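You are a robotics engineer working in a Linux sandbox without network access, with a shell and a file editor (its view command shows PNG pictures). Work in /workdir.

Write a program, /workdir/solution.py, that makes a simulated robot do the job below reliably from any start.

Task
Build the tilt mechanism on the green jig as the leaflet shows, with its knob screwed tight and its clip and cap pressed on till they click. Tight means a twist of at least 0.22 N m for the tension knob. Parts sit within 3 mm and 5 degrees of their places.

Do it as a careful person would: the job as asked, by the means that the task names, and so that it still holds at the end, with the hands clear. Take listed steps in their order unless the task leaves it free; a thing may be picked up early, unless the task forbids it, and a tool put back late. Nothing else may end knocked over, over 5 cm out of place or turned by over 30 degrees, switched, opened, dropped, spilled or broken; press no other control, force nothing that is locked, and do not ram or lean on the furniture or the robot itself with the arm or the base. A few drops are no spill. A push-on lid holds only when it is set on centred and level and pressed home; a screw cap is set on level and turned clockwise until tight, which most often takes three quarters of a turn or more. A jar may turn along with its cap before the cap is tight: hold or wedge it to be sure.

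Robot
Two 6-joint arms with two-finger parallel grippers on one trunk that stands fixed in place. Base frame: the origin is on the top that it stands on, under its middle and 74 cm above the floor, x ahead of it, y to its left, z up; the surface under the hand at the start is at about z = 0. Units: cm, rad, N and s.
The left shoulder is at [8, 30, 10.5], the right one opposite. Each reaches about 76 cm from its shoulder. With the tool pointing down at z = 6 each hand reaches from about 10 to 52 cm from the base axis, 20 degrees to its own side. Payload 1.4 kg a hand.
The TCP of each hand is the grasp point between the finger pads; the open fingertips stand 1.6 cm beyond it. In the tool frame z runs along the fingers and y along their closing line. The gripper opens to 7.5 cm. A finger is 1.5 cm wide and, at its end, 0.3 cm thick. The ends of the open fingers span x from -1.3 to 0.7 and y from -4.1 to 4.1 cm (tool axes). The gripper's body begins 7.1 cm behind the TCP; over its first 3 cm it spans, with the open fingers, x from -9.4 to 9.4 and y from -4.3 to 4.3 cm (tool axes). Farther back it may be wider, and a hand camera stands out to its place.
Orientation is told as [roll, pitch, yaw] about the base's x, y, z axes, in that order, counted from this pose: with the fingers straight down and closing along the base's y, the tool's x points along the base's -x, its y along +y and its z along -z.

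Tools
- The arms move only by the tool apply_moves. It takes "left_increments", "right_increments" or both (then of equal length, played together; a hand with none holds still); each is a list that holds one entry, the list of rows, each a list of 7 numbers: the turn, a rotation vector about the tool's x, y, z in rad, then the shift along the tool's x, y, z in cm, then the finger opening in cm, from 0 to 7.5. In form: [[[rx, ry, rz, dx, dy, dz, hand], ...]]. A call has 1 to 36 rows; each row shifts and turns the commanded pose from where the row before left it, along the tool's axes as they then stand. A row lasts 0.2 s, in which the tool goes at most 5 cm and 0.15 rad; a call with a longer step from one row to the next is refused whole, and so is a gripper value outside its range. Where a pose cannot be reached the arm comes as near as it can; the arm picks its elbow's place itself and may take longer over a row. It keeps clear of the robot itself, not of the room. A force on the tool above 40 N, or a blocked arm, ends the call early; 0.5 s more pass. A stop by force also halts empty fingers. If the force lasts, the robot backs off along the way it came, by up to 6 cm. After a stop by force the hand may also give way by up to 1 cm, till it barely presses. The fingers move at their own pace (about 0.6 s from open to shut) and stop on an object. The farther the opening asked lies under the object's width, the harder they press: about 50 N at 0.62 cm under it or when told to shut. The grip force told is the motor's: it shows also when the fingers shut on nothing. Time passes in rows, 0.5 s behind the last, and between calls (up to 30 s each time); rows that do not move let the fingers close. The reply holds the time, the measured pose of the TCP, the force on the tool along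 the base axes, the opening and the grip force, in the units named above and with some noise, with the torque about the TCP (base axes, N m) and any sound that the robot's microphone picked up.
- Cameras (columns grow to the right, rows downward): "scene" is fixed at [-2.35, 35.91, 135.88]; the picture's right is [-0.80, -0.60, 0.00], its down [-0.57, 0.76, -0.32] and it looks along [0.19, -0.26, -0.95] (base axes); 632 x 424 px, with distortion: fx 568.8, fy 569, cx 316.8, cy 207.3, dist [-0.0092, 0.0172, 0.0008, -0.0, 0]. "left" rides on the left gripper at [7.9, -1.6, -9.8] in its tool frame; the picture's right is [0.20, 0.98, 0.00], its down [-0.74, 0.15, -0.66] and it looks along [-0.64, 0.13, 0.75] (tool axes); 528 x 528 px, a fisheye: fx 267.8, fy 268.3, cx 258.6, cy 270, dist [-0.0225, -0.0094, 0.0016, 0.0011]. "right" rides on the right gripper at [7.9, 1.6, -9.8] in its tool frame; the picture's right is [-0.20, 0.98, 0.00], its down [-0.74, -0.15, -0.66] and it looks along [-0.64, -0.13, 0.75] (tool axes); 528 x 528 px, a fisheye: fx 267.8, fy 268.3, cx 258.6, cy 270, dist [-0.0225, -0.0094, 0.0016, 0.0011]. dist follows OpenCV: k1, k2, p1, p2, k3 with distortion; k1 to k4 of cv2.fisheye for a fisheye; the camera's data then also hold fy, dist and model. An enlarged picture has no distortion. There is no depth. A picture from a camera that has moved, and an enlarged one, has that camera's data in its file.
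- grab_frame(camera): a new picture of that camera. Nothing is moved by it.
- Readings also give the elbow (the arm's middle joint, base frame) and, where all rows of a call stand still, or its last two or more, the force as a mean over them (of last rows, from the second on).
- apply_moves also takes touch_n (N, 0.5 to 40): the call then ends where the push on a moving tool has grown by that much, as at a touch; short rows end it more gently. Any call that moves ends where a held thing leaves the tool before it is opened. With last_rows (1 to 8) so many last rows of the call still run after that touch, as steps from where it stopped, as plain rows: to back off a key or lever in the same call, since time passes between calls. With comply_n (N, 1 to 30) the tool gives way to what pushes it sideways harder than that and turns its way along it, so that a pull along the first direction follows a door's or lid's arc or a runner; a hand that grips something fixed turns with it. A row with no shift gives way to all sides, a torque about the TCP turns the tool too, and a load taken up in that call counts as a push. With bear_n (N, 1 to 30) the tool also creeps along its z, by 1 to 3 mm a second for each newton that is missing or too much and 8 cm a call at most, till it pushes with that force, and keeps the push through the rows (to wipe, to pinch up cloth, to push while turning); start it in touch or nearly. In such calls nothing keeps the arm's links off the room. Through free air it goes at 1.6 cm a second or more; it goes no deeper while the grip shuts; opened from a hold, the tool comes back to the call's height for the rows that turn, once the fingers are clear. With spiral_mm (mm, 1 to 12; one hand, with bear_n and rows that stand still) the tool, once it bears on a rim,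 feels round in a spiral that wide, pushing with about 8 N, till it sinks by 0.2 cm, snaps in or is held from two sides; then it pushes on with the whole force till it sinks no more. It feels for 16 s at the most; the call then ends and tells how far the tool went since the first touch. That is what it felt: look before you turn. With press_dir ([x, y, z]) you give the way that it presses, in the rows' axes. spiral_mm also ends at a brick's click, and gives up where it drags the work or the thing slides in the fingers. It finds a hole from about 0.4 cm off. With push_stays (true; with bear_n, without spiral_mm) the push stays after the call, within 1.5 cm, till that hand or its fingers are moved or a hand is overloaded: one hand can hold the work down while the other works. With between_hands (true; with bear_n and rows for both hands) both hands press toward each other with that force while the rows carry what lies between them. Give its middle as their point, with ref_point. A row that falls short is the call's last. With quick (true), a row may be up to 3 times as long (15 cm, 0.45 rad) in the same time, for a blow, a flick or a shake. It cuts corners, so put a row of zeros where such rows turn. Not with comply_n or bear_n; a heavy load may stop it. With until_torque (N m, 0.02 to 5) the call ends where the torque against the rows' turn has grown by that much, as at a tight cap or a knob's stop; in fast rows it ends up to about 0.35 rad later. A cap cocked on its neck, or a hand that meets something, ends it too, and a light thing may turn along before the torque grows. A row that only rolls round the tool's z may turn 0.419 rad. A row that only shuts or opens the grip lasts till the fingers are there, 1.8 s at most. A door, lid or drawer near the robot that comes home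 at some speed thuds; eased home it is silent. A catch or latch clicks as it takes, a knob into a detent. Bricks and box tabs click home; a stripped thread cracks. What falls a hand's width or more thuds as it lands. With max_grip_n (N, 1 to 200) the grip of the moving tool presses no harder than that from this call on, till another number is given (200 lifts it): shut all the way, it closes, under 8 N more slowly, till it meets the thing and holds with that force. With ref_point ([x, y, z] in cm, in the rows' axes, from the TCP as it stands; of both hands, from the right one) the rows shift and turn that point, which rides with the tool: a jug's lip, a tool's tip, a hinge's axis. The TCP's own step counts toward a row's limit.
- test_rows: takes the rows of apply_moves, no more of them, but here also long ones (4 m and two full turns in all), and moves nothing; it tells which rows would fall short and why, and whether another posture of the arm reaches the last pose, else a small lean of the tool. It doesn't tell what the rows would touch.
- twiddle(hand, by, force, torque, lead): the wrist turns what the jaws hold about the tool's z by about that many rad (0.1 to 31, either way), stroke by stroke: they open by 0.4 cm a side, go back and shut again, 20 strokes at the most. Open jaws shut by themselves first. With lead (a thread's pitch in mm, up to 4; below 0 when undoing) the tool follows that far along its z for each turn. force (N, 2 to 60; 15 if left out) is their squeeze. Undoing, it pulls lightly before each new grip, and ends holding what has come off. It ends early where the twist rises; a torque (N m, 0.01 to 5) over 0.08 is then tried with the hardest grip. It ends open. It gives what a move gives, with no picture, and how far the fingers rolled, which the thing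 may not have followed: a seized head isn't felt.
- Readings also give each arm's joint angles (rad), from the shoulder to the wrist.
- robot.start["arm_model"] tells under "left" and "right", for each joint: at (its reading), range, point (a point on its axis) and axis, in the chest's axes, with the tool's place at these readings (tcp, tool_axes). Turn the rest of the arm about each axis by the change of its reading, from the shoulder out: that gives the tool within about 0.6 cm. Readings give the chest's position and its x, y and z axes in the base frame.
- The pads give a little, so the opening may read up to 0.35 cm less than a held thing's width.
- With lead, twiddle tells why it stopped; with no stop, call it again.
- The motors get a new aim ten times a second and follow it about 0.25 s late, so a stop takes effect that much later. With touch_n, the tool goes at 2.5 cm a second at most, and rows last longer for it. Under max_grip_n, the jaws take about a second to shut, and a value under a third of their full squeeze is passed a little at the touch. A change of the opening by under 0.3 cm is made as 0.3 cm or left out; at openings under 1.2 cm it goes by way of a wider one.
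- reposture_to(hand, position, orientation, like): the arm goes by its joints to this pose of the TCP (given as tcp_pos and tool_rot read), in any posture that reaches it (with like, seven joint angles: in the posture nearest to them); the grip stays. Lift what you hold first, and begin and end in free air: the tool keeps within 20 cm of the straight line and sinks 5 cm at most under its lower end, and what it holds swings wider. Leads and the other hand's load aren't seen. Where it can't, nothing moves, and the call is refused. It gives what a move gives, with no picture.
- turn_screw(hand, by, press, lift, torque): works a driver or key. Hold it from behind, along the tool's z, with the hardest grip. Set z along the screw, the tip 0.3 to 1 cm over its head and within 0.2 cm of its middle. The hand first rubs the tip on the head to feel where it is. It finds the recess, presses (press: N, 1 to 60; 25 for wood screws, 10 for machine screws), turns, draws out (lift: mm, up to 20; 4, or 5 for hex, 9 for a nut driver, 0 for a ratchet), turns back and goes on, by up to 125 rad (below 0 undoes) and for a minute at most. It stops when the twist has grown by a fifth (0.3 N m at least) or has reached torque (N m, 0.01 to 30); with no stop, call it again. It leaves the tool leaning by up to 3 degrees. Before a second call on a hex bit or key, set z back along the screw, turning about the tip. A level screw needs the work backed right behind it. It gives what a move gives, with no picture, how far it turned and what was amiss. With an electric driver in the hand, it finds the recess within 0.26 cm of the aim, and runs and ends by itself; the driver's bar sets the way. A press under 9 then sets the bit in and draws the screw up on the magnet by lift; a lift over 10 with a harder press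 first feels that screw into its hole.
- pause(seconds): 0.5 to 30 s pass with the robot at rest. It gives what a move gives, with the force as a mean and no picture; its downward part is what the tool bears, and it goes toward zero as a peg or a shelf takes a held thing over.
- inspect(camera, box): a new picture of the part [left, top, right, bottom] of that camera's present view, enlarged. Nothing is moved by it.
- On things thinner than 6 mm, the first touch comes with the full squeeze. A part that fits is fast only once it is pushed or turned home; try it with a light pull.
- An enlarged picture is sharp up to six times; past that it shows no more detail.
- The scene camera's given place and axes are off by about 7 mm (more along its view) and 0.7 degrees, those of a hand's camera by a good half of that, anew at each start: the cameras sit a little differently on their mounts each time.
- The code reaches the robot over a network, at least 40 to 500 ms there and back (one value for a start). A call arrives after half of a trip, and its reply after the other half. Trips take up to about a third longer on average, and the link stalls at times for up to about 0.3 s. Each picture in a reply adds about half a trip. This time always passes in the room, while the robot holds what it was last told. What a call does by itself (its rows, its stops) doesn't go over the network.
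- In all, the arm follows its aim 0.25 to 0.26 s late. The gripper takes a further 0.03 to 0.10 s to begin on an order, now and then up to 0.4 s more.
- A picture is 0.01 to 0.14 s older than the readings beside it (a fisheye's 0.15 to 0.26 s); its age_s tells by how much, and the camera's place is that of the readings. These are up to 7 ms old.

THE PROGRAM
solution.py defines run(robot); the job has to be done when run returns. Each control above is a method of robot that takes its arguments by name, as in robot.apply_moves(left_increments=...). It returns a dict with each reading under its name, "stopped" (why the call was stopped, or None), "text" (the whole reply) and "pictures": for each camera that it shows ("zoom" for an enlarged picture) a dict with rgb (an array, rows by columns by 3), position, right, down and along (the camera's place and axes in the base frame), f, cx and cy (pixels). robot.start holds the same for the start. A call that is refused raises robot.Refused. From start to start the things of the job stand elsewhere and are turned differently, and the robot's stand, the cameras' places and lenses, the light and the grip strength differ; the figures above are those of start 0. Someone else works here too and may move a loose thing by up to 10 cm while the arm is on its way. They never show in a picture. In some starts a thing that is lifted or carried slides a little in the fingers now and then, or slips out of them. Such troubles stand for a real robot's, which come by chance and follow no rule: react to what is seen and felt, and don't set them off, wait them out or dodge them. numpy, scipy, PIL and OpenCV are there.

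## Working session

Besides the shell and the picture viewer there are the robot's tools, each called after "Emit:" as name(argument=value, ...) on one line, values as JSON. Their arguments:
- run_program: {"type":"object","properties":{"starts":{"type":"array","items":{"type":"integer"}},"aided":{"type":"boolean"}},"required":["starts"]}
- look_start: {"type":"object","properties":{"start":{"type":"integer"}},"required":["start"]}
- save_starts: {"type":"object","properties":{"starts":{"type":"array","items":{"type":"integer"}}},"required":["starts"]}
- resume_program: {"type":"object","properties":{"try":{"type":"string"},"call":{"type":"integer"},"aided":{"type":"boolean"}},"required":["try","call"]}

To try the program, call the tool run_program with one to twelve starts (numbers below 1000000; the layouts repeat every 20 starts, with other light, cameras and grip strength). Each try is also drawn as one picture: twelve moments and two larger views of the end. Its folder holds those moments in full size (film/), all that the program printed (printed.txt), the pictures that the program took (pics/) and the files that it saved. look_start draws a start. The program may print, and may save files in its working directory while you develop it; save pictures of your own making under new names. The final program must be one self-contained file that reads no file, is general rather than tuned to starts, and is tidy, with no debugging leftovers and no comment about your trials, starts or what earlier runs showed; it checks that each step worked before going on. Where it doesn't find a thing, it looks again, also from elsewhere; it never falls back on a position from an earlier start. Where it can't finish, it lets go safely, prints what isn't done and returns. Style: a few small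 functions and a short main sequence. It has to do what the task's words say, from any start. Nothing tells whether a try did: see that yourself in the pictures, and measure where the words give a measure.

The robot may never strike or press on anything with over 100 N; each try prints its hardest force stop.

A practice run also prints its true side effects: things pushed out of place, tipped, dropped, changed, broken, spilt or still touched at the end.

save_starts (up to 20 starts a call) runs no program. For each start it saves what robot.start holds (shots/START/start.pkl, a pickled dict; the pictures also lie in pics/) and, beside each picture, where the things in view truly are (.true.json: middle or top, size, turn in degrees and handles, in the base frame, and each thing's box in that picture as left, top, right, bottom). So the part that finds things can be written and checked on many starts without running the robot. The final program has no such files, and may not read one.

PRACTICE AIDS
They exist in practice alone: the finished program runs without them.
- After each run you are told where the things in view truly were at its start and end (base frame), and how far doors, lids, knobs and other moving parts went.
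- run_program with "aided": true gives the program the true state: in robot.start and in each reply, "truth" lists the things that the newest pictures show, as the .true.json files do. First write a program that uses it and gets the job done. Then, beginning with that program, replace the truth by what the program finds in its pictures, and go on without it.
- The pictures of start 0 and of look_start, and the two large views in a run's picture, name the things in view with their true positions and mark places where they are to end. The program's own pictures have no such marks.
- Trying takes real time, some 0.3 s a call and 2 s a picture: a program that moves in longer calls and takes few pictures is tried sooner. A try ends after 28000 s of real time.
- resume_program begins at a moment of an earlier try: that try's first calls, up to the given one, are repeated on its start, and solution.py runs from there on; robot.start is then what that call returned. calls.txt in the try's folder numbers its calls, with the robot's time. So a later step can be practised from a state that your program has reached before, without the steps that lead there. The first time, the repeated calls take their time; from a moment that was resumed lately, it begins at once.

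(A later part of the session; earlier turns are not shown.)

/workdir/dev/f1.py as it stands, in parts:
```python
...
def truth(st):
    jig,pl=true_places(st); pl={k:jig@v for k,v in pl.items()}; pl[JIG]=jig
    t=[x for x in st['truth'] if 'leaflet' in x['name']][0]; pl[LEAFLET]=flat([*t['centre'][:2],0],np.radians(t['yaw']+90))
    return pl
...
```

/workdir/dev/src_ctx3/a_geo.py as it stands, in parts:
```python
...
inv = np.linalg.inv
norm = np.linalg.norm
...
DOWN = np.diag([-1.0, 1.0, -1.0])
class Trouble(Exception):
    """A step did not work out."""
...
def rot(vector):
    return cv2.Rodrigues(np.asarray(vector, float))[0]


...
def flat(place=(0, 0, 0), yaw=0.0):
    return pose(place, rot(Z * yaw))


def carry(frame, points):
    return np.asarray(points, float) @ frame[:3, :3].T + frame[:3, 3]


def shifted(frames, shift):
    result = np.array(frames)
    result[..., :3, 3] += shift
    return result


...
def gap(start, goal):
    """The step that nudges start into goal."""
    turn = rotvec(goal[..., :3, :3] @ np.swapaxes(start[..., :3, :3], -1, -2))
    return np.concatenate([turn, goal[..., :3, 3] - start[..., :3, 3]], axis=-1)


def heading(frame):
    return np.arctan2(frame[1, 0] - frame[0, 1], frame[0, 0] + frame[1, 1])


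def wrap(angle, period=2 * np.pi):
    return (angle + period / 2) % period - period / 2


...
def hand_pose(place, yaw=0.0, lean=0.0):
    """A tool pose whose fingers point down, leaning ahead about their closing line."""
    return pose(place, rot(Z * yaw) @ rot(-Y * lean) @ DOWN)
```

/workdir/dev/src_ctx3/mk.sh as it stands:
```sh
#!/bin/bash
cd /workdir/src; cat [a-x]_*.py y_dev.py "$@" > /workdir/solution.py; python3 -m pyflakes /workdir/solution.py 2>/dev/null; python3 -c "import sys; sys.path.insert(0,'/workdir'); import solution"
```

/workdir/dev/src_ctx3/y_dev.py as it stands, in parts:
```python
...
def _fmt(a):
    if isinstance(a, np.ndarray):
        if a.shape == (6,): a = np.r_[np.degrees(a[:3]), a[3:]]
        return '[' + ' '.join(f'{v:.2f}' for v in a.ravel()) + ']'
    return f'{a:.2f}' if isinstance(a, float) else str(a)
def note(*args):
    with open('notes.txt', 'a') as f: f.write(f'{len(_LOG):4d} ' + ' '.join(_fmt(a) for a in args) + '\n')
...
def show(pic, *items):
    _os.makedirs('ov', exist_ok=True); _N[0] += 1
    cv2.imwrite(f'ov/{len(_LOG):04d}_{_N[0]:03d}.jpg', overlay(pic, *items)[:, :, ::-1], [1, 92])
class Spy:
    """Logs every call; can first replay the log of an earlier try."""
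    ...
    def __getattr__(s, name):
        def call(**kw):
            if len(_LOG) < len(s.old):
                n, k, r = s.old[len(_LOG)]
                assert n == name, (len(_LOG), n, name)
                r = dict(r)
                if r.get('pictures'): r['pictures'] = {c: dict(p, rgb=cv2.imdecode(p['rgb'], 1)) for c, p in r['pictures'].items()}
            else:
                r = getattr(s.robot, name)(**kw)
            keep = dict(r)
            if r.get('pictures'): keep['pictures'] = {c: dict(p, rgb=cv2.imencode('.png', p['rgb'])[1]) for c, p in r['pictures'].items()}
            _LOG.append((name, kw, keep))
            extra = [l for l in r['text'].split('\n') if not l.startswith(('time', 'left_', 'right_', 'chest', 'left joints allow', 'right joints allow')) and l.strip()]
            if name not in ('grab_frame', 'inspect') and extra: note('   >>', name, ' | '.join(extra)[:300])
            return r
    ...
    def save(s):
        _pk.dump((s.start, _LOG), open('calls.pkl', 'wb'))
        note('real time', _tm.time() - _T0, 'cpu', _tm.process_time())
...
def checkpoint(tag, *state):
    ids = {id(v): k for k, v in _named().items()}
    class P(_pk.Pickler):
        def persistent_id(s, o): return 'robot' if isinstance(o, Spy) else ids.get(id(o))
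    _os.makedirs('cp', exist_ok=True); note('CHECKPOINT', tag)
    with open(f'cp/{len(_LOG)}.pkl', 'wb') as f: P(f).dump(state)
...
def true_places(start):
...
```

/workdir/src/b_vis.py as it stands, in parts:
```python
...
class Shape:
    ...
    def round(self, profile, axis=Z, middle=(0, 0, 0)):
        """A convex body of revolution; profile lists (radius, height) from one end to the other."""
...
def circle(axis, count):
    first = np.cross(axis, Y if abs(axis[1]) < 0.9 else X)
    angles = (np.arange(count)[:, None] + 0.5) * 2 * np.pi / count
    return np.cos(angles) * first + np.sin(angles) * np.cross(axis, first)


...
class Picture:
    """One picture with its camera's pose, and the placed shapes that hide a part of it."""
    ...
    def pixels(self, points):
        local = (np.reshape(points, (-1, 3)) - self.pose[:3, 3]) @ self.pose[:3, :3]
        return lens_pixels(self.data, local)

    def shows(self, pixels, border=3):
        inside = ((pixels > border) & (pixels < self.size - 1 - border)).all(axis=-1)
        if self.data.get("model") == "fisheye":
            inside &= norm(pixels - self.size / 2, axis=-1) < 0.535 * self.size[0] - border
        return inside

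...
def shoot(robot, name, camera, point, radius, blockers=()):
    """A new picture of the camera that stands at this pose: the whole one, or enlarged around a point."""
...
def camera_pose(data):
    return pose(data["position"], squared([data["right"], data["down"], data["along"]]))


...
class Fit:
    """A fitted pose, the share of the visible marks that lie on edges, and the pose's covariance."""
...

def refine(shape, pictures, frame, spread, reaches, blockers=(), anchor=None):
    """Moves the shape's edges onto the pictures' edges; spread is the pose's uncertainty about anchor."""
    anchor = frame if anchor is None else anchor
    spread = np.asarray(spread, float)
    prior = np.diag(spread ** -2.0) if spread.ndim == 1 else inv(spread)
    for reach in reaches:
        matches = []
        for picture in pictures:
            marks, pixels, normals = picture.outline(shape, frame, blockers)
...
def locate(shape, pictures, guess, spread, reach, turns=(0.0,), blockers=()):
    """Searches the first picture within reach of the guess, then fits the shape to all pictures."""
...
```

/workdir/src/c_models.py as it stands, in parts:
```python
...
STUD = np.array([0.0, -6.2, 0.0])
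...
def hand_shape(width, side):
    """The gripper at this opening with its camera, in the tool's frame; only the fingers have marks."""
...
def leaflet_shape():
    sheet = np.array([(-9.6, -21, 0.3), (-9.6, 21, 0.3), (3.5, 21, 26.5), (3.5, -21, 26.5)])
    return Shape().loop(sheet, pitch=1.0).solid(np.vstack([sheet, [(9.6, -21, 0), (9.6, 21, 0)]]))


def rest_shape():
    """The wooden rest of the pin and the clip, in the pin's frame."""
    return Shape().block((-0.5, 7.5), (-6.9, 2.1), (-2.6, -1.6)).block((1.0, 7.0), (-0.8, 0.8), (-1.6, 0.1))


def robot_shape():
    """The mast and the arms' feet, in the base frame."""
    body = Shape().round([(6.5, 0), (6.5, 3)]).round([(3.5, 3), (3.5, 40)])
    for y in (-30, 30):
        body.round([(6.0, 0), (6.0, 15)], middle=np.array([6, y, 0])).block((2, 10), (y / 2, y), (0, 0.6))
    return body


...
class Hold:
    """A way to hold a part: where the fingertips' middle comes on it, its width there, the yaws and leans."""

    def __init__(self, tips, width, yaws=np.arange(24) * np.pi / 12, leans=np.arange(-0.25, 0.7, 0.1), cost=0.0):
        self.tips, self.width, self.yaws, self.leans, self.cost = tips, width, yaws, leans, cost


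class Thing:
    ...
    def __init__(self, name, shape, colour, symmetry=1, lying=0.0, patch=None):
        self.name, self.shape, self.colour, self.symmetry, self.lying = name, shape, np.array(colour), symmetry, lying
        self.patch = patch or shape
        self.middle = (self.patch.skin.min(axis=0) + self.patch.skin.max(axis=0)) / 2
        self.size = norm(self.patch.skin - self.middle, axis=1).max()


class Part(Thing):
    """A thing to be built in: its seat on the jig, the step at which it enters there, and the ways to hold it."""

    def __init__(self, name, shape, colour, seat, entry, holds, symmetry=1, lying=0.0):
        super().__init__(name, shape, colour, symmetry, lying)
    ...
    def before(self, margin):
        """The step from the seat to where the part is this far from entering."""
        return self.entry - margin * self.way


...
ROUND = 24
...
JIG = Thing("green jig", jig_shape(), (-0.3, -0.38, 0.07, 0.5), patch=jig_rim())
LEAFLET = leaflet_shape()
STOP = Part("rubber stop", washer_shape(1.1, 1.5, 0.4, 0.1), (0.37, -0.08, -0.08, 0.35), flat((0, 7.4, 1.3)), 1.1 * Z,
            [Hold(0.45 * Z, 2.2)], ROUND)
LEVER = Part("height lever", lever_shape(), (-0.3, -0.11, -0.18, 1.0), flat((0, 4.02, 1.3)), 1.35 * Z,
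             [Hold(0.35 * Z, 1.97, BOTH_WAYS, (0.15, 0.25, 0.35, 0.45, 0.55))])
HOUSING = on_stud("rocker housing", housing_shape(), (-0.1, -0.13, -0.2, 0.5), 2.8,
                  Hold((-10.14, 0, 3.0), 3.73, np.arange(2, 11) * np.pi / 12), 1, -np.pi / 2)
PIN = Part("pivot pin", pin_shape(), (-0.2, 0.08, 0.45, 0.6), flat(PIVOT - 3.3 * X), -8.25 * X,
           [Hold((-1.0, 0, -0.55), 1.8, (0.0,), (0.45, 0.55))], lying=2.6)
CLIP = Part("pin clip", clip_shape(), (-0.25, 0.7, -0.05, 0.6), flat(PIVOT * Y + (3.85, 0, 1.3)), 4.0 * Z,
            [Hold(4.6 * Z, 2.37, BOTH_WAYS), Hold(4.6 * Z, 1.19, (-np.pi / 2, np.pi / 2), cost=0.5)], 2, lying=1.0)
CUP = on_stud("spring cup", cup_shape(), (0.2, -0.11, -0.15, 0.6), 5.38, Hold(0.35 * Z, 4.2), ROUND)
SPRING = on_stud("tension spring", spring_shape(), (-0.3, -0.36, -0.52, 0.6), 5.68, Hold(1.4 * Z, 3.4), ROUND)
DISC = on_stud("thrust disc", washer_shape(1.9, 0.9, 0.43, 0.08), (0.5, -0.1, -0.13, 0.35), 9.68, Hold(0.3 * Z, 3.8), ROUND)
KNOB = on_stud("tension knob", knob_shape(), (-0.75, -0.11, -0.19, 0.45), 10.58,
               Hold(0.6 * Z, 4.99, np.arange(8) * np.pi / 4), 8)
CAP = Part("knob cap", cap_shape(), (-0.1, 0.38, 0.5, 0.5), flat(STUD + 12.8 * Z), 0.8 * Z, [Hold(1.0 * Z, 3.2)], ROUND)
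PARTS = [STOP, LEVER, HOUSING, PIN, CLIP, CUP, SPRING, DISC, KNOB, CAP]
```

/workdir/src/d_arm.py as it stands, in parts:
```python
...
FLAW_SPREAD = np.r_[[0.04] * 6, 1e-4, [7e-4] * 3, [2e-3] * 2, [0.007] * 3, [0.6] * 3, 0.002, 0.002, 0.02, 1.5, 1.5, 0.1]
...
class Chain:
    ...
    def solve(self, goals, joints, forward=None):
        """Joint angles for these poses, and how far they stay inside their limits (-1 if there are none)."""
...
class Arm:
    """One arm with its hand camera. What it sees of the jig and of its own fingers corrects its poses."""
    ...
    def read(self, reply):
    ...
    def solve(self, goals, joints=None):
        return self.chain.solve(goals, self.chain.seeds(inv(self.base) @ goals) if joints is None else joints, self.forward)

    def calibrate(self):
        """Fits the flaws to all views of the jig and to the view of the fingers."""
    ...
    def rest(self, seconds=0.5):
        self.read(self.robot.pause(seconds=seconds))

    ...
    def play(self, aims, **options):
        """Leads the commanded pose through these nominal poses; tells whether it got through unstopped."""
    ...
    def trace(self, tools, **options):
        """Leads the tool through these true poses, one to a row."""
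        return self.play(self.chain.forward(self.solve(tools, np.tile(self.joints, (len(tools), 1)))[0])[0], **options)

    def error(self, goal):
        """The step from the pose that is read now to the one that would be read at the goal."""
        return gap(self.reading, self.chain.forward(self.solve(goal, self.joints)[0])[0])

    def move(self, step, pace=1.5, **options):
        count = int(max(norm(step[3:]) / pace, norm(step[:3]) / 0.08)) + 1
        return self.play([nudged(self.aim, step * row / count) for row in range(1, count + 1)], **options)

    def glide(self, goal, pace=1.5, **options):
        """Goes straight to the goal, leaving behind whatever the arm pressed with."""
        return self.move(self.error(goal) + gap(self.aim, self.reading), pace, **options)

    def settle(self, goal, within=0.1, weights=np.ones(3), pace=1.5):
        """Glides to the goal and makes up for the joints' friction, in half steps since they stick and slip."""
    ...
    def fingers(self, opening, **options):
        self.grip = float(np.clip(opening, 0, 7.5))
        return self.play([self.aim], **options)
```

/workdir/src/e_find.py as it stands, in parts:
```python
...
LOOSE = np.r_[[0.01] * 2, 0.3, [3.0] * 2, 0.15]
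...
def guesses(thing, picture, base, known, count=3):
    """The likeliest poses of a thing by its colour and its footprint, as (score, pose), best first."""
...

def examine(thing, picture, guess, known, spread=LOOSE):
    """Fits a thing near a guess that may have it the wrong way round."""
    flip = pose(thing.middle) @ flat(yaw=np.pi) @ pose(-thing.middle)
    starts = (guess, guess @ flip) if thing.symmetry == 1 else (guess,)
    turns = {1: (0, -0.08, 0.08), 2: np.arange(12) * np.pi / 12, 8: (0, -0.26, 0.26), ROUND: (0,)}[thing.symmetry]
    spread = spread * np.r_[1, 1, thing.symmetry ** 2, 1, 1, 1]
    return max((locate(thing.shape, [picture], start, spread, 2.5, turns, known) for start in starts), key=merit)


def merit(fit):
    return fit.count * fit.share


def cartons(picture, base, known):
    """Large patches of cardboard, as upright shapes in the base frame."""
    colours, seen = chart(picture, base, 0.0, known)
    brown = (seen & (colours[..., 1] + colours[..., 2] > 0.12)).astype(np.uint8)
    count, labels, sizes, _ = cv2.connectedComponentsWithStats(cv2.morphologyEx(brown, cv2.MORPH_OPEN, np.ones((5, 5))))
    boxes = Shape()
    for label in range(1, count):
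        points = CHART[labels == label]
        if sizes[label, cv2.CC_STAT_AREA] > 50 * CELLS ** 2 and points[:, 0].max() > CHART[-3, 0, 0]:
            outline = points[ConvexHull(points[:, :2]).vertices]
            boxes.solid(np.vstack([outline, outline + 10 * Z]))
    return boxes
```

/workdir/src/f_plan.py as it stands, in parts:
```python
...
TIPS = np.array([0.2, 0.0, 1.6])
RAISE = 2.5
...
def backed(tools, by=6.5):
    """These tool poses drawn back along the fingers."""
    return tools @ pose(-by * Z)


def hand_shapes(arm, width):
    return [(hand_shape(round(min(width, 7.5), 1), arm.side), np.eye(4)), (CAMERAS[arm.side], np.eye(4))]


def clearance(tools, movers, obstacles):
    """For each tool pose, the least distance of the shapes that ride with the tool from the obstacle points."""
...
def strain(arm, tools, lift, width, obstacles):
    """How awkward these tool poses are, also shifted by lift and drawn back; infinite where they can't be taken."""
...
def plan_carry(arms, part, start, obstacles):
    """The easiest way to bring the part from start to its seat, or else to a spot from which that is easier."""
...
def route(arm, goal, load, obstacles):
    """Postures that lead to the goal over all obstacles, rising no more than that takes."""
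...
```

```bash
cd /workdir/src; python3 - <<'EOF'
s=open('c_models.py').read()
s=s.replace('''    """A way to hold a part: where the fingertips' middle comes on it, its width there, the yaws and leans."""

    def __init__(self, tips, width, yaws=np.arange(24) * np.pi / 12, leans=np.arange(-0.25, 0.7, 0.1), cost=0.0):
        self.tips, self.width, self.yaws, self.leans, self.cost = tips, width, yaws, leans, cost
''','''    """A way to hold a part: where the fingertips' middle comes on it, its width there, the yaws and leans."""

    def __init__(self, tips, width, yaws=np.arange(24) * np.pi / 12, leans=np.arange(-0.25, 0.7, 0.1), cost=0.0, force=200):
        self.tips, self.width, self.yaws, self.leans, self.cost, self.force = tips, width, yaws, leans, cost, force
''').replace("[Hold(0.45 * Z, 2.2)]","[Hold(0.45 * Z, 2.2, force=18)]")
s=s.replace("LEAFLET = leaflet_shape()","ROBOT, LEAFLET, REST = robot_shape(), leaflet_shape(), rest_shape()")
s=s.replace('''        self.size = norm(self.patch.skin - self.middle, axis=1).max()
''','''        self.size = norm(self.patch.skin - self.middle, axis=1).max()

    def turned_like(self, frame, other):
        """The pose that looks the same as frame and is turned most like the other."""
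        turn = heading(other) - heading(frame)
        return frame @ flat(yaw=turn if self.symmetry == ROUND else turn - wrap(turn, 2 * np.pi / self.symmetry))
''')
open('c_models.py','w').write(s)

s=open('e_find.py').read()
a=s.index('def examine'); b=s.index('def cartons')
s=s[:a]+'''def close_ups(camera, thing, guess, reach):
    """New pictures of a thing: an enlarged one, after a whole one if that doesn't show it all."""
    zoom = camera.look(carry(guess, thing.middle), thing.size + reach + 0.5)
    return [zoom] if zoom.shows(zoom.pixels(carry(guess, thing.patch.skin))).mean() > 0.9 else [camera.look(), zoom]


def examine(camera, thing, guess, known):
    """Fits a thing near a rough guess, which may have it the wrong way round."""
    pictures = close_ups(camera, thing, guess, 2.5)
    flip = pose(thing.middle) @ flat(yaw=np.pi) @ pose(-thing.middle)
    starts = (guess, guess @ flip) if thing.symmetry == 1 else (guess,)
    turns = {1: (0, -0.08, 0.08), 2: np.arange(12) * np.pi / 12, 8: (0, -0.26, 0.26), ROUND: (0,)}[thing.symmetry]
    spread = LOOSE * (1, 1, thing.symmetry ** 2, 1, 1, 8 if thing is JIG else 1)
    fit = max((locate(thing.shape, pictures, start, spread, 2.5, turns, known) for start in starts), key=merit)
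    note("examine", thing.name, getattr(camera, "name"), fit.share, fit.count, fit.pose[:3, 3], np.degrees(heading(fit.pose)), judge(thing, fit.pose))
    show(pictures[-1], (thing.shape, fit.pose))
    return fit


'''+s[b:]
open('e_find.py','w').write(s)
s=open('b_vis.py').read()
s=s.replace('''def refine(''','''def merit(fit):
    return fit.count * fit.share


def refine(''')
open('b_vis.py','w').write(s)
EOF
cat > g_cell.py <<'EOF'
# ---------------------------------------------------------------- the work cell

SURE = 0.75
LEAST_SHARE = {JIG: 0.45, STOP: 0.55, LEVER: 0.35, HOUSING: 0.45, PIN: 0.45, CLIP: 0.25, CUP: 0.55, SPRING: 0.4, DISC: 0.6,
               KNOB: 0.33, CAP: 0.4}
SEARCH_ORDER = [CLIP, SPRING, CAP, PIN, HOUSING, KNOB, LEVER, CUP, DISC, STOP]


class SceneCamera:
    name = "scene"

    def __init__(self, robot):
        self.robot, self.pose = robot, camera_pose(robot.start["pictures"]["scene"])

    def look(self, point=None, radius=0.0):
        return shoot(self.robot, self.name, self.pose, point, radius)


class Cell:
    """The arms, the scene camera, the part in hand, and where everything else is believed to be."""

    def __init__(self, robot):
        self.arms, self.scene = [Arm(robot, "left"), Arm(robot, "right")], SceneCamera(robot)
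        self.base, self.places, self.fixtures, self.load = np.eye(4), {}, {ROBOT: np.eye(4)}, None

    def take_origin(self, jig):
        """From now on, tells all poses in the jig's frame."""
        self.base = inv(flat(jig[:3, 3] * (1, 1, 0), heading(jig)))
        self.places, self.fixtures = {JIG: np.eye(4)}, {ROBOT: self.base}
        self.scene.pose = self.base @ self.scene.pose
        for arm in self.arms:
            arm.base = self.base

    def shapes(self, but=None):
        return [(thing.shape, place) for thing, place in self.places.items() if thing is not but]

    def obstacles(self, but=None):
        return np.vstack([carry(place, shape.skin) for shape, place in self.shapes(but) + list(self.fixtures.items())])

    def travel(self, arm, goal):
        """Moves the other arm out of the way and this one to the goal."""
        for other in self.arms:
            if other is not arm:
                self.park(other)
        self.swing(arm, goal)

    def swing(self, arm, goal):
        load = [(self.load.part.shape, self.load.held)] if self.load and self.load.arm is arm else []
        for _ in range(2):
            free = arm.swing(route(arm, goal, load, self.obstacles()))
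            if load:
                self.load.check()
            if free:
                return
        raise Trouble(f"the {arm.name} arm is held up on its way")

    def park(self, arm):
        goal = arm.base @ hand_pose((8, 52 * arm.side, 17), 1.45 * arm.side, 0.2)
        if norm(gap(arm.tool, goal)[3:]) > 6:
            self.swing(arm, goal)


def view_of(cell, arm, point):
    """A tool pose from which the hand camera looks down on this point, or None."""
    out = point - carry(arm.base, arm.chain.points[0])
    for height, lean in itertools.product((30, 26, 22), (0.2, 0.35, 0.05, 0.5, -0.1, 0.65)):
        axes = hand_pose(Z, np.arctan2(out[1], out[0]), lean)[:3, :3]
        ray = axes @ (-0.25, 0, 0.97)
        tool = pose(point + ray * height / ray[2] - axes @ arm.given_mount[:3, 3], axes)
        if tool[2, 3] > 14 and arm.solve(tool)[1] > 0.08 and clearance([tool], hand_shapes(arm, 7.5), cell.obstacles())[0] > 4:
            return tool
    return None


def lookouts(cell):
    """Yields cameras that overlook the table: the scene camera, then the hands' cameras from place to place."""
    for arm in cell.arms:
        cell.park(arm)
    arm.rest()
    yield cell.scene
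    for arm in cell.arms:
        for x, y in ((22, 48), (46, 42), (28, 26), (48, 20), (38, 2), (18, 8)):
            tool = view_of(cell, arm, carry(cell.base, (x, y * arm.side, 0)))
            if tool is not None:
                arm.fingers(7.5)
                cell.travel(arm, tool)
                arm.rest()
                yield arm


def search(cell, camera, picture, thing, best=Fit(None)):
    """Looks closely at the likely places in the picture; the thing's pose, or None."""
    known = cell.shapes(thing) + [item for item in cell.fixtures.items() if item[0] is not REST]
    for score, guess in guesses(thing, picture, cell.base, known) if best.share < SURE else ():
        note("guess", thing.name, float(score), guess[:3, 3])
        best = max(best, examine(camera, thing, guess, known), key=lambda fit: fit.share * (fit.count > 15))
        if best.share > SURE:
            break
    return best.pose if best.share > LEAST_SHARE[thing] and best.count > 15 else None


def remember(cell, thing, place):
    cell.places[thing] = place
    if thing is PIN:
        cell.fixtures[REST] = place


def find(cell, things, cameras):
    """Searches with these cameras, one after another, until all these things have a place."""
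    for camera in cameras if any(thing not in cell.places for thing in things) else ():
        picture = camera.look()
        for thing in things:
            place = None if thing in cell.places else search(cell, camera, picture, thing)
            if place is not None:
                remember(cell, thing, place)
        if all(thing in cell.places for thing in things):
            break


def survey(cell):
    """Finds the jig, what stands behind it and the parts, as far as the scene camera shows them."""
    find(cell, [JIG], lookouts(cell))
    if JIG not in cell.places:
        raise Trouble("the green jig is nowhere to be seen")
    cell.take_origin(cell.places[JIG])
    judge.base = cell.base
    fit = locate(JIG.shape, [cell.scene.look(np.zeros(3), 18)], np.eye(4), [0.012] * 3 + [1.5] * 3, 2.0)
    note("scene jig", fit.share, gap(np.eye(4), fit.pose))
    if fit.share > LEAST_SHARE[JIG]:
        cell.scene.pose = inv(fit.pose) @ cell.scene.pose
    picture = cell.scene.look()
    fit = locate(LEAFLET, [picture], pose(24 * X), [0.01, 0.01, 0.1, 15, 15, 0.5], 16, np.arange(-3, 4) * 0.04)
    note("leaflet", fit.share, fit.pose[:3, 3])
    if fit.share > 0.35:
        cell.fixtures[LEAFLET] = fit.pose
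    cell.fixtures[cartons(picture, cell.base, cell.shapes() + list(cell.fixtures.items()))] = cell.base
    find(cell, SEARCH_ORDER, [cell.scene])


def study_fingers(arm):
    """Finds how the hand camera sits, from pictures of the fingers."""
    for opening in (2.0, 4.0, 6.0):
        arm.fingers(opening)
        arm.rest()
        pictures = [Picture(picture.data, arm.given_mount) for picture in (arm.look(arm.tool[:3, 3], 4.5), arm.look())]
        fit = locate(hand_shape(round(arm.width, 2), arm.side), pictures, np.eye(4), [0.007] * 3 + [0.8] * 3, 1.6)
        note("fingers", arm.name, fit.share, gap(np.eye(4), fit.pose), arm.width)
        arm.finger_fit = max(fit, arm.finger_fit or fit, key=lambda one: one.share)
    arm.calibrate()


def viewpoints(cell, arm, count):
    """Tool poses from which the jig is seen, as unlike each other as the arm allows."""
    bearing = np.arctan2(*-carry(arm.base, arm.chain.points[0])[1::-1])
    tools = []
    for yaw, lean, roll, height in itertools.product((0, -0.5, 0.5, -1.0, 1.0), (0.35, 0.1, 0.55), (0, -0.3, 0.3), (24, 28)):
        axes = hand_pose(Z, bearing + yaw, lean)[:3, :3] @ rot(X * roll)
        ray = axes @ (-0.36, 0, 0.93)
        tools.append(pose(ray * height / ray[2] - axes @ arm.given_mount[:3, 3], axes))
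    tools = np.array(tools)
    joints, slack = arm.solve(tools)
    good = (slack > 0.08) & (tools[:, 2, 3] > 13) & (clearance(tools, hand_shapes(arm, 7.5), cell.obstacles()) > 4.5)
    if not good.any():
        raise Trouble(f"the {arm.name} hand can't get over the jig")
    tools, joints, chosen = tools[good], joints[good], [0]
    while len(chosen) < count:
        chosen.append(np.argmax(norm(joints[:, None] - joints[chosen], axis=2).min(axis=1)))
    return tools[chosen]


def study_jig(cell, arm):
    """Calibrates the arm on several views of the jig."""
    arm.fingers(7.5)
    for tool in viewpoints(cell, arm, 12):
        cell.travel(arm, tool)
        arm.rest()
        picture = arm.look()
        reach = 6.0 if len(arm.views) < 3 else 3.0
        fit = locate(JIG.shape, [picture], np.eye(4), [0.1] * 3 + [3.0] * 3, reach, (0, -0.07, 0.07))
        note("view", arm.name, fit.share, gap(np.eye(4), fit.pose))
        if fit.share > 0.6:
            arm.views.append((arm.joints, inv(fit.pose) @ picture.pose))
            arm.calibrate()
        if len(arm.views) == 7:
            break
    if len(arm.views) < 4:
        raise Trouble(f"the {arm.name} camera doesn't see the jig")


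EOF
cat > h_hand.py <<'EOF'
# ---------------------------------------------------------------- handling a part

FIXED = np.r_[[0.02] * 3, [0.5] * 3]
IN_HAND = np.array([0.01, 0.03, 0.02, 0.15, 0.03, 0.1])
SLID = np.array([0.02, 0.15, 0.04, 0.6, 0.05, 0.6])


def sight(cell, arm, part, guess, reach, spread):
    """Fits a part near its guessed pose in new pictures of the hand camera."""
    arm.rest()
    pictures = close_ups(arm, part, guess, reach)
    fit = locate(part.shape, pictures, guess, spread, reach, blockers=cell.shapes(part))
    fit.pose = part.turned_like(fit.pose, guess)
    note("sight", part.name, fit.share, gap(guess, fit.pose), fit.pose[2, 3])
    show(pictures[-1], (part.shape, fit.pose))
    return fit


def turned_spread(frame, spread):
    """The covariance, in the outer axes, of a spread that is told in the frame's axes."""
    turn = np.kron(np.eye(2), frame[:3, :3])
    return turn @ np.diag(spread ** 2) @ turn.T


class Load:
    """A part in a hand: its pose in the tool's frame, where it is to go, and the jig's pose as that arm sees it."""

    def __init__(self, part, plan, origin):
        self.part, self.arm, self.hold, self.goal, self.origin = part, plan.arm, plan.hold, plan.goal, origin
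        held = inv(self.arm.tool) @ origin
        self.held, self.jig = shifted(held, -Y * carry(held, plan.hold.tips)[1]), np.eye(4)

    @property
    def pose(self):
        return self.arm.tool @ self.held

    def tool_at(self, shift):
        """The tool's pose when the part is this far from its goal."""
        return self.jig @ shifted(self.goal, shift) @ inv(self.held)

    def left(self):
        """How far the part still has to go along its way."""
        return gap(self.pose, self.jig @ self.goal)[3:] @ self.part.way

    def gripped(self):
        return self.arm.width > 0.6 * self.hold.width

    def check(self):
        if not self.gripped():
            raise Trouble(f"the {self.part.name} isn't between the fingers")

    def refit(self, pictures, others):
        """Finds how the part sits in the fingers; only a clearly better fit shows that it has slid."""
        shape, tool = self.part.shape, self.arm.tool
        fit = refine(shape, pictures, self.pose, turned_spread(tool, IN_HAND), (0.15, 0.1, 0.06, 0.05), others)
        slid = locate(shape, pictures, self.pose, turned_spread(tool, SLID), 0.9, blockers=others)
        note("   refit", fit.share, fit.count, gap(self.held, inv(tool) @ fit.pose), "slid", slid.share, slid.count, gap(self.held, inv(tool) @ slid.pose), "TAKEN" * bool(merit(slid) > 1.4 * merit(fit)))
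        if merit(slid) > 1.4 * merit(fit):
            fit = slid
        self.held = inv(tool) @ self.part.turned_like(fit.pose, self.pose)


def hover(cell, part):
    """Brings a hand over the part; where it has been moved, finds it again and plans anew."""
    for _ in range(6):
        find(cell, [part], lookouts(cell))
        if part not in cell.places:
            raise Trouble(f"the {part.name} is nowhere to be seen")
        expected = cell.places[part]
        plan = plan_carry(cell.arms, part, expected, cell.obstacles(part))
        arm = plan.arm
        note("plan", part.name, plan.cost, plan.arm.name, plan.hold.width, heading(cell.places[part] @ plan.grasp @ pose(axes=DOWN)), np.arccos(-plan.grasp[2, 2]), plan.goal[:3, 3])
        arm.fingers(plan.hold.width + 2.0)
        cell.travel(arm, backed(expected @ plan.grasp))
        arm.rest()
        del cell.places[part]
        place = search(cell, arm, arm.look(), part, examine(arm, part, expected, cell.shapes()))
        if place is not None:
            remember(cell, part, part.turned_like(place, expected))
            note("hover", gap(expected, cell.places[part]))
            if norm(gap(expected, cell.places[part]) * [12, 12, 12, 1, 1, 1]) < 2.5:
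                return plan
    raise Trouble(f"the {part.name} keeps turning up elsewhere")


def pick(cell, part):
    """Takes the part up in such a way that it can be brought on."""
    plan = hover(cell, part)
    arm = plan.arm
    arm.settle(backed(cell.places[part] @ plan.grasp, 2.0), 0.3)
    fit = sight(cell, arm, part, cell.places.pop(part), 0.6, LOOSE)
    if fit.share < 0.25:
        raise Trouble(f"the {part.name} is no longer under the hand")
    arm.settle(fit.pose @ plan.grasp, 0.1)
    load = cell.load = Load(part, plan, fit.pose)
    arm.fingers(0, max_grip_n=plan.hold.force)
    arm.rest()
    note("grip", arm.width, arm.reply[arm.name + "_gripper_force"], arm.force, load.held[:3, 3])
    load.check()
    arm.glide(shifted(arm.tool, RAISE * Z))
    arm.rest()
    load.check()
    pictures = close_ups(arm, part, load.pose, 0.5)
    load.refit(pictures, cell.shapes())
    show(pictures[-1], (part.shape, load.pose))
    return load


def let_go(cell):
    """Eases off, opens the fingers a little and draws them back."""
    load, cell.load = cell.load, None
    arm = load.arm
    arm.glide(arm.tool)
    arm.fingers(load.hold.width + 0.9, max_grip_n=200)
    cell.places[load.part] = load.goal
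    arm.glide(backed(arm.tool))


def set_down(cell, place):
    """Puts the held part down at this place off the jig."""
    load = cell.load
    load.goal, load.jig = place, np.eye(4)
    cell.travel(load.arm, load.tool_at(RAISE * Z))
    load.arm.settle(load.tool_at(0.1 * Z), 0.15)
    let_go(cell)


def observe(cell, load, point):
    """Finds the jig and the held part in new pictures."""
    arm, part = load.arm, load.part
    arm.rest()
    load.check()
    pictures = [arm.look(), arm.look(point, 4.0)]
    others = [(shape, load.jig @ place) for shape, place in cell.shapes(JIG)]
    seen = refine(JIG.shape, pictures, load.jig, FIXED, (0.4, 0.25, 0.15, 0.1, 0.06, 0.05), others + [(part.shape, load.pose)])
    load.jig = seen.pose
    note("   jig", seen.share, seen.count, gap(np.eye(4), load.jig))
    load.refit(pictures if part.size > 4 else pictures[::-1], [(shape, load.jig @ place) for shape, place in cell.shapes()])
    load.pictures = pictures


def align(cell, load, shift, focus=np.zeros(3)):
    """Brings the held part to its goal plus shift by sight, so that its point focus is right."""
    across = 1 - 0.7 * np.abs(load.part.way)
    for attempt in range(4):
        observe(cell, load, carry(load.jig @ shifted(load.goal, shift), focus))
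        miss = carry(load.pose, focus) - carry(load.jig @ shifted(load.goal, shift), focus)
        note("align", "miss", miss)
        if attempt in (0, 3) or norm(miss * across) < 0.12: show(load.pictures[1], (JIG.shape, load.jig), (load.part.shape, load.pose))
        if attempt and norm(miss * across) < 0.12:
            break
        load.arm.settle(load.tool_at(shift), 0.07, across, 0.7)
    show(load.pictures[0], (JIG.shape, load.jig), (load.part.shape, load.pose)); del load.pictures


def rub(arm, way, angle, reach):
    """Moves the hand to and fro across the way that it pushes."""
    across = rot(way * angle) @ circle(way, 1)[0]
    arm.play([shifted(arm.aim, reach * np.sin(row * np.pi / 4) * across) for row in range(1, 9)])


def slide_in(load, until=0.0, lag=0.4):
    """Feeds the part along its way till it is that far from its seat, rubbing it free where it catches."""
    arm, way = load.arm, load.part.way
    ahead = arm.error(shifted(arm.tool, way))[3:]
    hanging, rubs = min(0.0, gap(arm.reading, arm.aim)[3:] @ ahead), 0
    for _ in range(70):
        load.check()
        left, behind = load.left() - until, gap(arm.reading, arm.aim)[3:] @ ahead - hanging
        note("   push", left, "lag", behind, "off", gap(load.tool_at(until * -way), arm.tool), arm.force, arm.width)
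        if left < 0.1 or rubs == 9 or (left < 0.3 and rubs and behind > lag):
            break
        if behind < lag:
            arm.move(np.r_[0, 0, 0, ahead * min(0.5, lag + 0.15 - behind)], 0.3)
        else:
            rub(arm, ahead / norm(ahead), 1.1 * rubs, 0.25 + 0.04 * rubs)
            rubs += 1
    return left < 0.4


def press(arm, way, most, far):
    """Pushes this way till it clicks, the tool has gone that far or trails its command by most; tells of a click."""
    start, ahead, arm.sounds = arm.tool, arm.error(shifted(arm.tool, way))[3:], []
    for _ in range(30):
        behind, gone = gap(arm.reading, arm.aim)[3:] @ ahead, gap(start, arm.tool)[3:] @ way
        note("   press", gone, far, "lag", behind, "off", gap(start, arm.tool), arm.force, arm.width)
        if behind > most or gone > far or arm.sounds or not arm.move(np.r_[0, 0, 0, ahead * 0.3], 0.3):
            break
    return any("snap" in sound or "click" in sound for sound in arm.sounds)


EOF
cat > i_job.py <<'EOF'
# ---------------------------------------------------------------- the steps of the job

TIGHT = 0.55
PROUD = {CLIP: 1.5, KNOB: 0.6, CAP: 0.3}


def feed(cell, load):
    """Aims the held part at its seat and feeds it in; tells whether it has gone in."""
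    arm, part = load.arm, load.part
    proud = PROUD.get(part, 0.0)
    arm.glide(load.tool_at(part.before(0.8)), 1.0)
    align(cell, load, part.before(0.35), 8.25 * X * (part is PIN))
    if part is HOUSING:
        if not slide_in(load, 3.0):
            return False
        align(cell, load, 2.9 * Z, -5.7 * X)
    if not slide_in(load, proud):
        return False
    load.clicked = press(arm, part.way, 2.6 if part is CLIP else 0.5, load.left() + 0.5)
    arm.glide(arm.tool)
    observe(cell, load, carry(load.jig, load.goal[:3, 3]))
    note("FED", part.name, load.left(), load.clicked, gap(load.jig @ load.goal, load.pose), judge(part))
    show(load.pictures[1], (JIG.shape, load.jig), (load.part.shape, load.pose)); del load.pictures
    return load.clicked or load.left() < min(proud, 0.6) + (0.3 if part is CAP else 0.55)


def insert(cell, load):
    """Brings the held part into its seat; where it jams, draws it back and aims again."""
    arm, part = load.arm, load.part
    cell.travel(arm, load.tool_at(part.before(1.3)))
    for _ in range(4):
        if feed(cell, load):
            return
        arm.glide(shifted(arm.tool, (load.left() - norm(part.before(1.3))) * part.way), 0.7)
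    raise Trouble(f"the {part.name} doesn't go into its seat")


def circling(cell, load, tool):
    """The tool's pose turned clockwise about the stud, in steps of 0.07 rad, as far as the arm can take it."""
    axis = load.jig @ pose(STUD)
    tools = np.array([axis @ flat(yaw=-0.07 * step) @ inv(axis) @ tool for step in range(40)])
    good = (load.arm.solve(tools)[1] > 0.12) & (clearance(tools, hand_shapes(load.arm, 6.0), cell.obstacles(KNOB)) > 0.5)
    return tools[:np.argmin(np.r_[good, False])]


def nearest(stroke, tool):
    return np.argmin(norm(gap(stroke, tool)[:, :3], axis=1))


def tighten(arm, stroke):
    """Turns on in small steps along the stroke while the twist is high; tells whether the knob got tight."""
    for count, tool in enumerate(stroke[nearest(stroke, arm.tool) + 1:]):
        arm.trace(tool[None])
        arm.rest()
        note("   twist", arm.torque, gap(arm.reading, arm.aim), arm.width)
        if arm.torque[2] > TIGHT or (count > 1 and arm.torque[2] < TIGHT / 3):
            break
    return arm.torque[2] > TIGHT


def screw(cell, load):
    """Turns the knob down the stud, stroke by stroke, until it is tight."""
    arm = load.arm
    grips = [load.jig @ hand_pose(STUD + 11.6 * Z, yaw, 0.45) @ pose(-TIPS) for yaw in np.arange(-0.6, 2.4, 0.1)]
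    stroke = max((circling(cell, load, tool) for tool in grips), key=len)
    note("stroke", len(stroke), heading(stroke[0] @ pose(axes=DOWN)))
    if len(stroke) < 6:
        raise Trouble("the hand can't turn the tension knob")
    first = circling(cell, load, shifted(arm.tool, -0.4 * Z))
    if len(first) > 2:
        arm.trace(first[2::2], until_torque=0.35)
    for _ in range(int(60 / 0.07 / len(stroke))):
        arm.glide(arm.tool)
        arm.fingers(6.0)
        arm.trace(shifted(stroke, 0.3 * Z)[nearest(stroke, arm.tool)::-2])
        arm.fingers(0)
        free = arm.trace(stroke[2::2], until_torque=0.35)
        note("turned", free, arm.torque, gap(arm.reading, arm.aim), arm.width)
        load.check()
        if not free and tighten(arm, stroke):
            return
    raise Trouble("the tension knob doesn't get tight")


def thumb(cell, load, top):
    """Presses on this point with the shut fingertips; tells whether the part has clicked."""
    arm = load.arm
    arm.fingers(0)
    yaw = heading(arm.tool @ pose(axes=DOWN))
    tools = np.array([load.jig @ hand_pose(top, yaw, lean) @ pose(-TIPS) for lean in np.arange(0.05, 0.6, 0.05)])
    tool = tools[np.argmin(strain(arm, tools, Z, 0.0, cell.obstacles(load.part)) + 0.1 * np.arange(len(tools)))]
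    arm.glide(shifted(tool, 2.0 * Z))
    arm.settle(shifted(tool, 0.8 * Z), 0.1)
    clicked = press(arm, -Z, 3.0, 2.0)
    note("THUMB", clicked, gap(tool, arm.tool))
    arm.glide(shifted(arm.tool, 1.5 * Z))
    arm.fingers(load.hold.width + 0.9)
    arm.glide(backed(arm.tool, 5.0))
    return clicked


def confirm(cell, load):
    """Looks whether the part that has been let go sits in its seat."""
    part, seat = load.part, load.jig @ load.goal
    fit = sight(cell, load.arm, part, seat, 0.6, LOOSE)
    off = gap(seat, fit.pose)
    note("CONFIRM", part.name, fit.share, off, judge(part))


def build_in(cell, part):
    """Takes the part, by way of a spot on the table if need be, and fits it."""
    load = pick(cell, part)
    while load.goal[2, 3] < 0.5:
        set_down(cell, load.goal)
        load = pick(cell, part)
    checkpoint(part.name + " held", cell)
    insert(cell, load)
    if part is KNOB:
        screw(cell, load)
    let_go(cell)
    confirm(cell, load)
    if part in (CLIP, CAP) and not load.clicked:
        top = load.goal[:3, 3] + (part.shape.skin[:, 2].max() + 0.1) * Z
        if not any(thumb(cell, load, top) for _ in range(3)):
            raise Trouble(f"the {part.name} doesn't click")


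def free_hands(cell):
    """After a mishap, puts back what is still held and lifts the open hands off the work."""
    load = cell.load
    if load and load.gripped():
        load.arm.glide(shifted(load.arm.tool, 2.0 * Z))
        set_down(cell, load.origin)
    cell.load = None
    for arm in cell.arms:
        if arm.tool[2, 3] < 15:
            arm.glide(backed(arm.tool, 4.0))


def install(cell, part):
    for _ in range(3):
        try:
            return build_in(cell, part)
        except Trouble as trouble:
            note("TROUBLE", trouble); print(trouble)
            last = trouble
            free_hands(cell)
    raise last


def prepare(cell):
    survey(cell)
    for arm in cell.arms:
        study_fingers(arm)
    for arm in cell.arms:
        study_jig(cell, arm)
        note('flaws', arm.flaws / FLAW_SPREAD)
    find(cell, SEARCH_ORDER, lookouts(cell))


def work(cell, todo):
    try:
        if JIG not in cell.places: prepare(cell)
        while todo:
            checkpoint(todo[0].name, cell)
            install(cell, todo[0])
            todo.pop(0)
    except Trouble as trouble:
        print(f"Stopped: {trouble}. Not fitted: {', '.join(part.name for part in todo)}.")
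    for arm in cell.arms:
        cell.park(arm)


EOF
cat >> y_dev.py <<'EOF'
class _Judge:
    """True state beside an estimate, in aided runs."""
    base = np.eye(4); truth = {}; jig = None
    def feed(s, r):
        for t in r.get('truth') or []:
            s.truth[t['name']] = t
            if t['name'] == 'mounting plate' and s.jig is None: s.jig = np.array([*t['centre'][:2], 0])
    def __call__(s, thing, place=None):
        t = s.truth.get(thing.name)
        if t is None or s.jig is None: return ''
        c = np.array(t['centre']) - s.jig
        if place is None: return f"TRUE {_fmt(c)} yaw {t['yaw']} tilt {t['tilt']}"
        T = true_places(dict(truth=[t, dict(name='mounting plate', centre=s.jig)]))[1][thing]
        d = norm(carry(T, thing.middle) - carry(place, thing.middle))
        return f"{'RIGHT' if d < 2 else 'WRONG'} {d:.2f} {np.degrees(wrap(heading(place) - heading(T), 2 * np.pi / thing.symmetry)) if thing.symmetry < 9 else 0:.1f}"
judge = _Judge()
def run(robot):
    spy = Spy(robot); judge.truth = {}; judge.jig = None; judge.feed(robot.start)
    try: job(spy)
    finally: spy.save()

EOF
sed -i "s/            _LOG.append((name, kw, keep))/            _LOG.append((name, kw, keep)); judge.feed(r)/" y_dev.py
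rm z0.py z1.py z2.py
cat > z_survey.py <<'EOF'
def job(robot):
    cell = Cell(robot)
    survey(cell)
    print('missing', [p.name for p in PARTS if p not in cell.places], [(p.name, judge(p, T)) for p, T in cell.places.items() if p is not JIG and not judge(p, T).startswith('RIGHT')])
EOF
cat > z_all.py <<'EOF'
def job(robot):
    work(Cell(robot), list(PARTS))
EOF
./mk.sh z_survey.py
```

```text
(no output)
```

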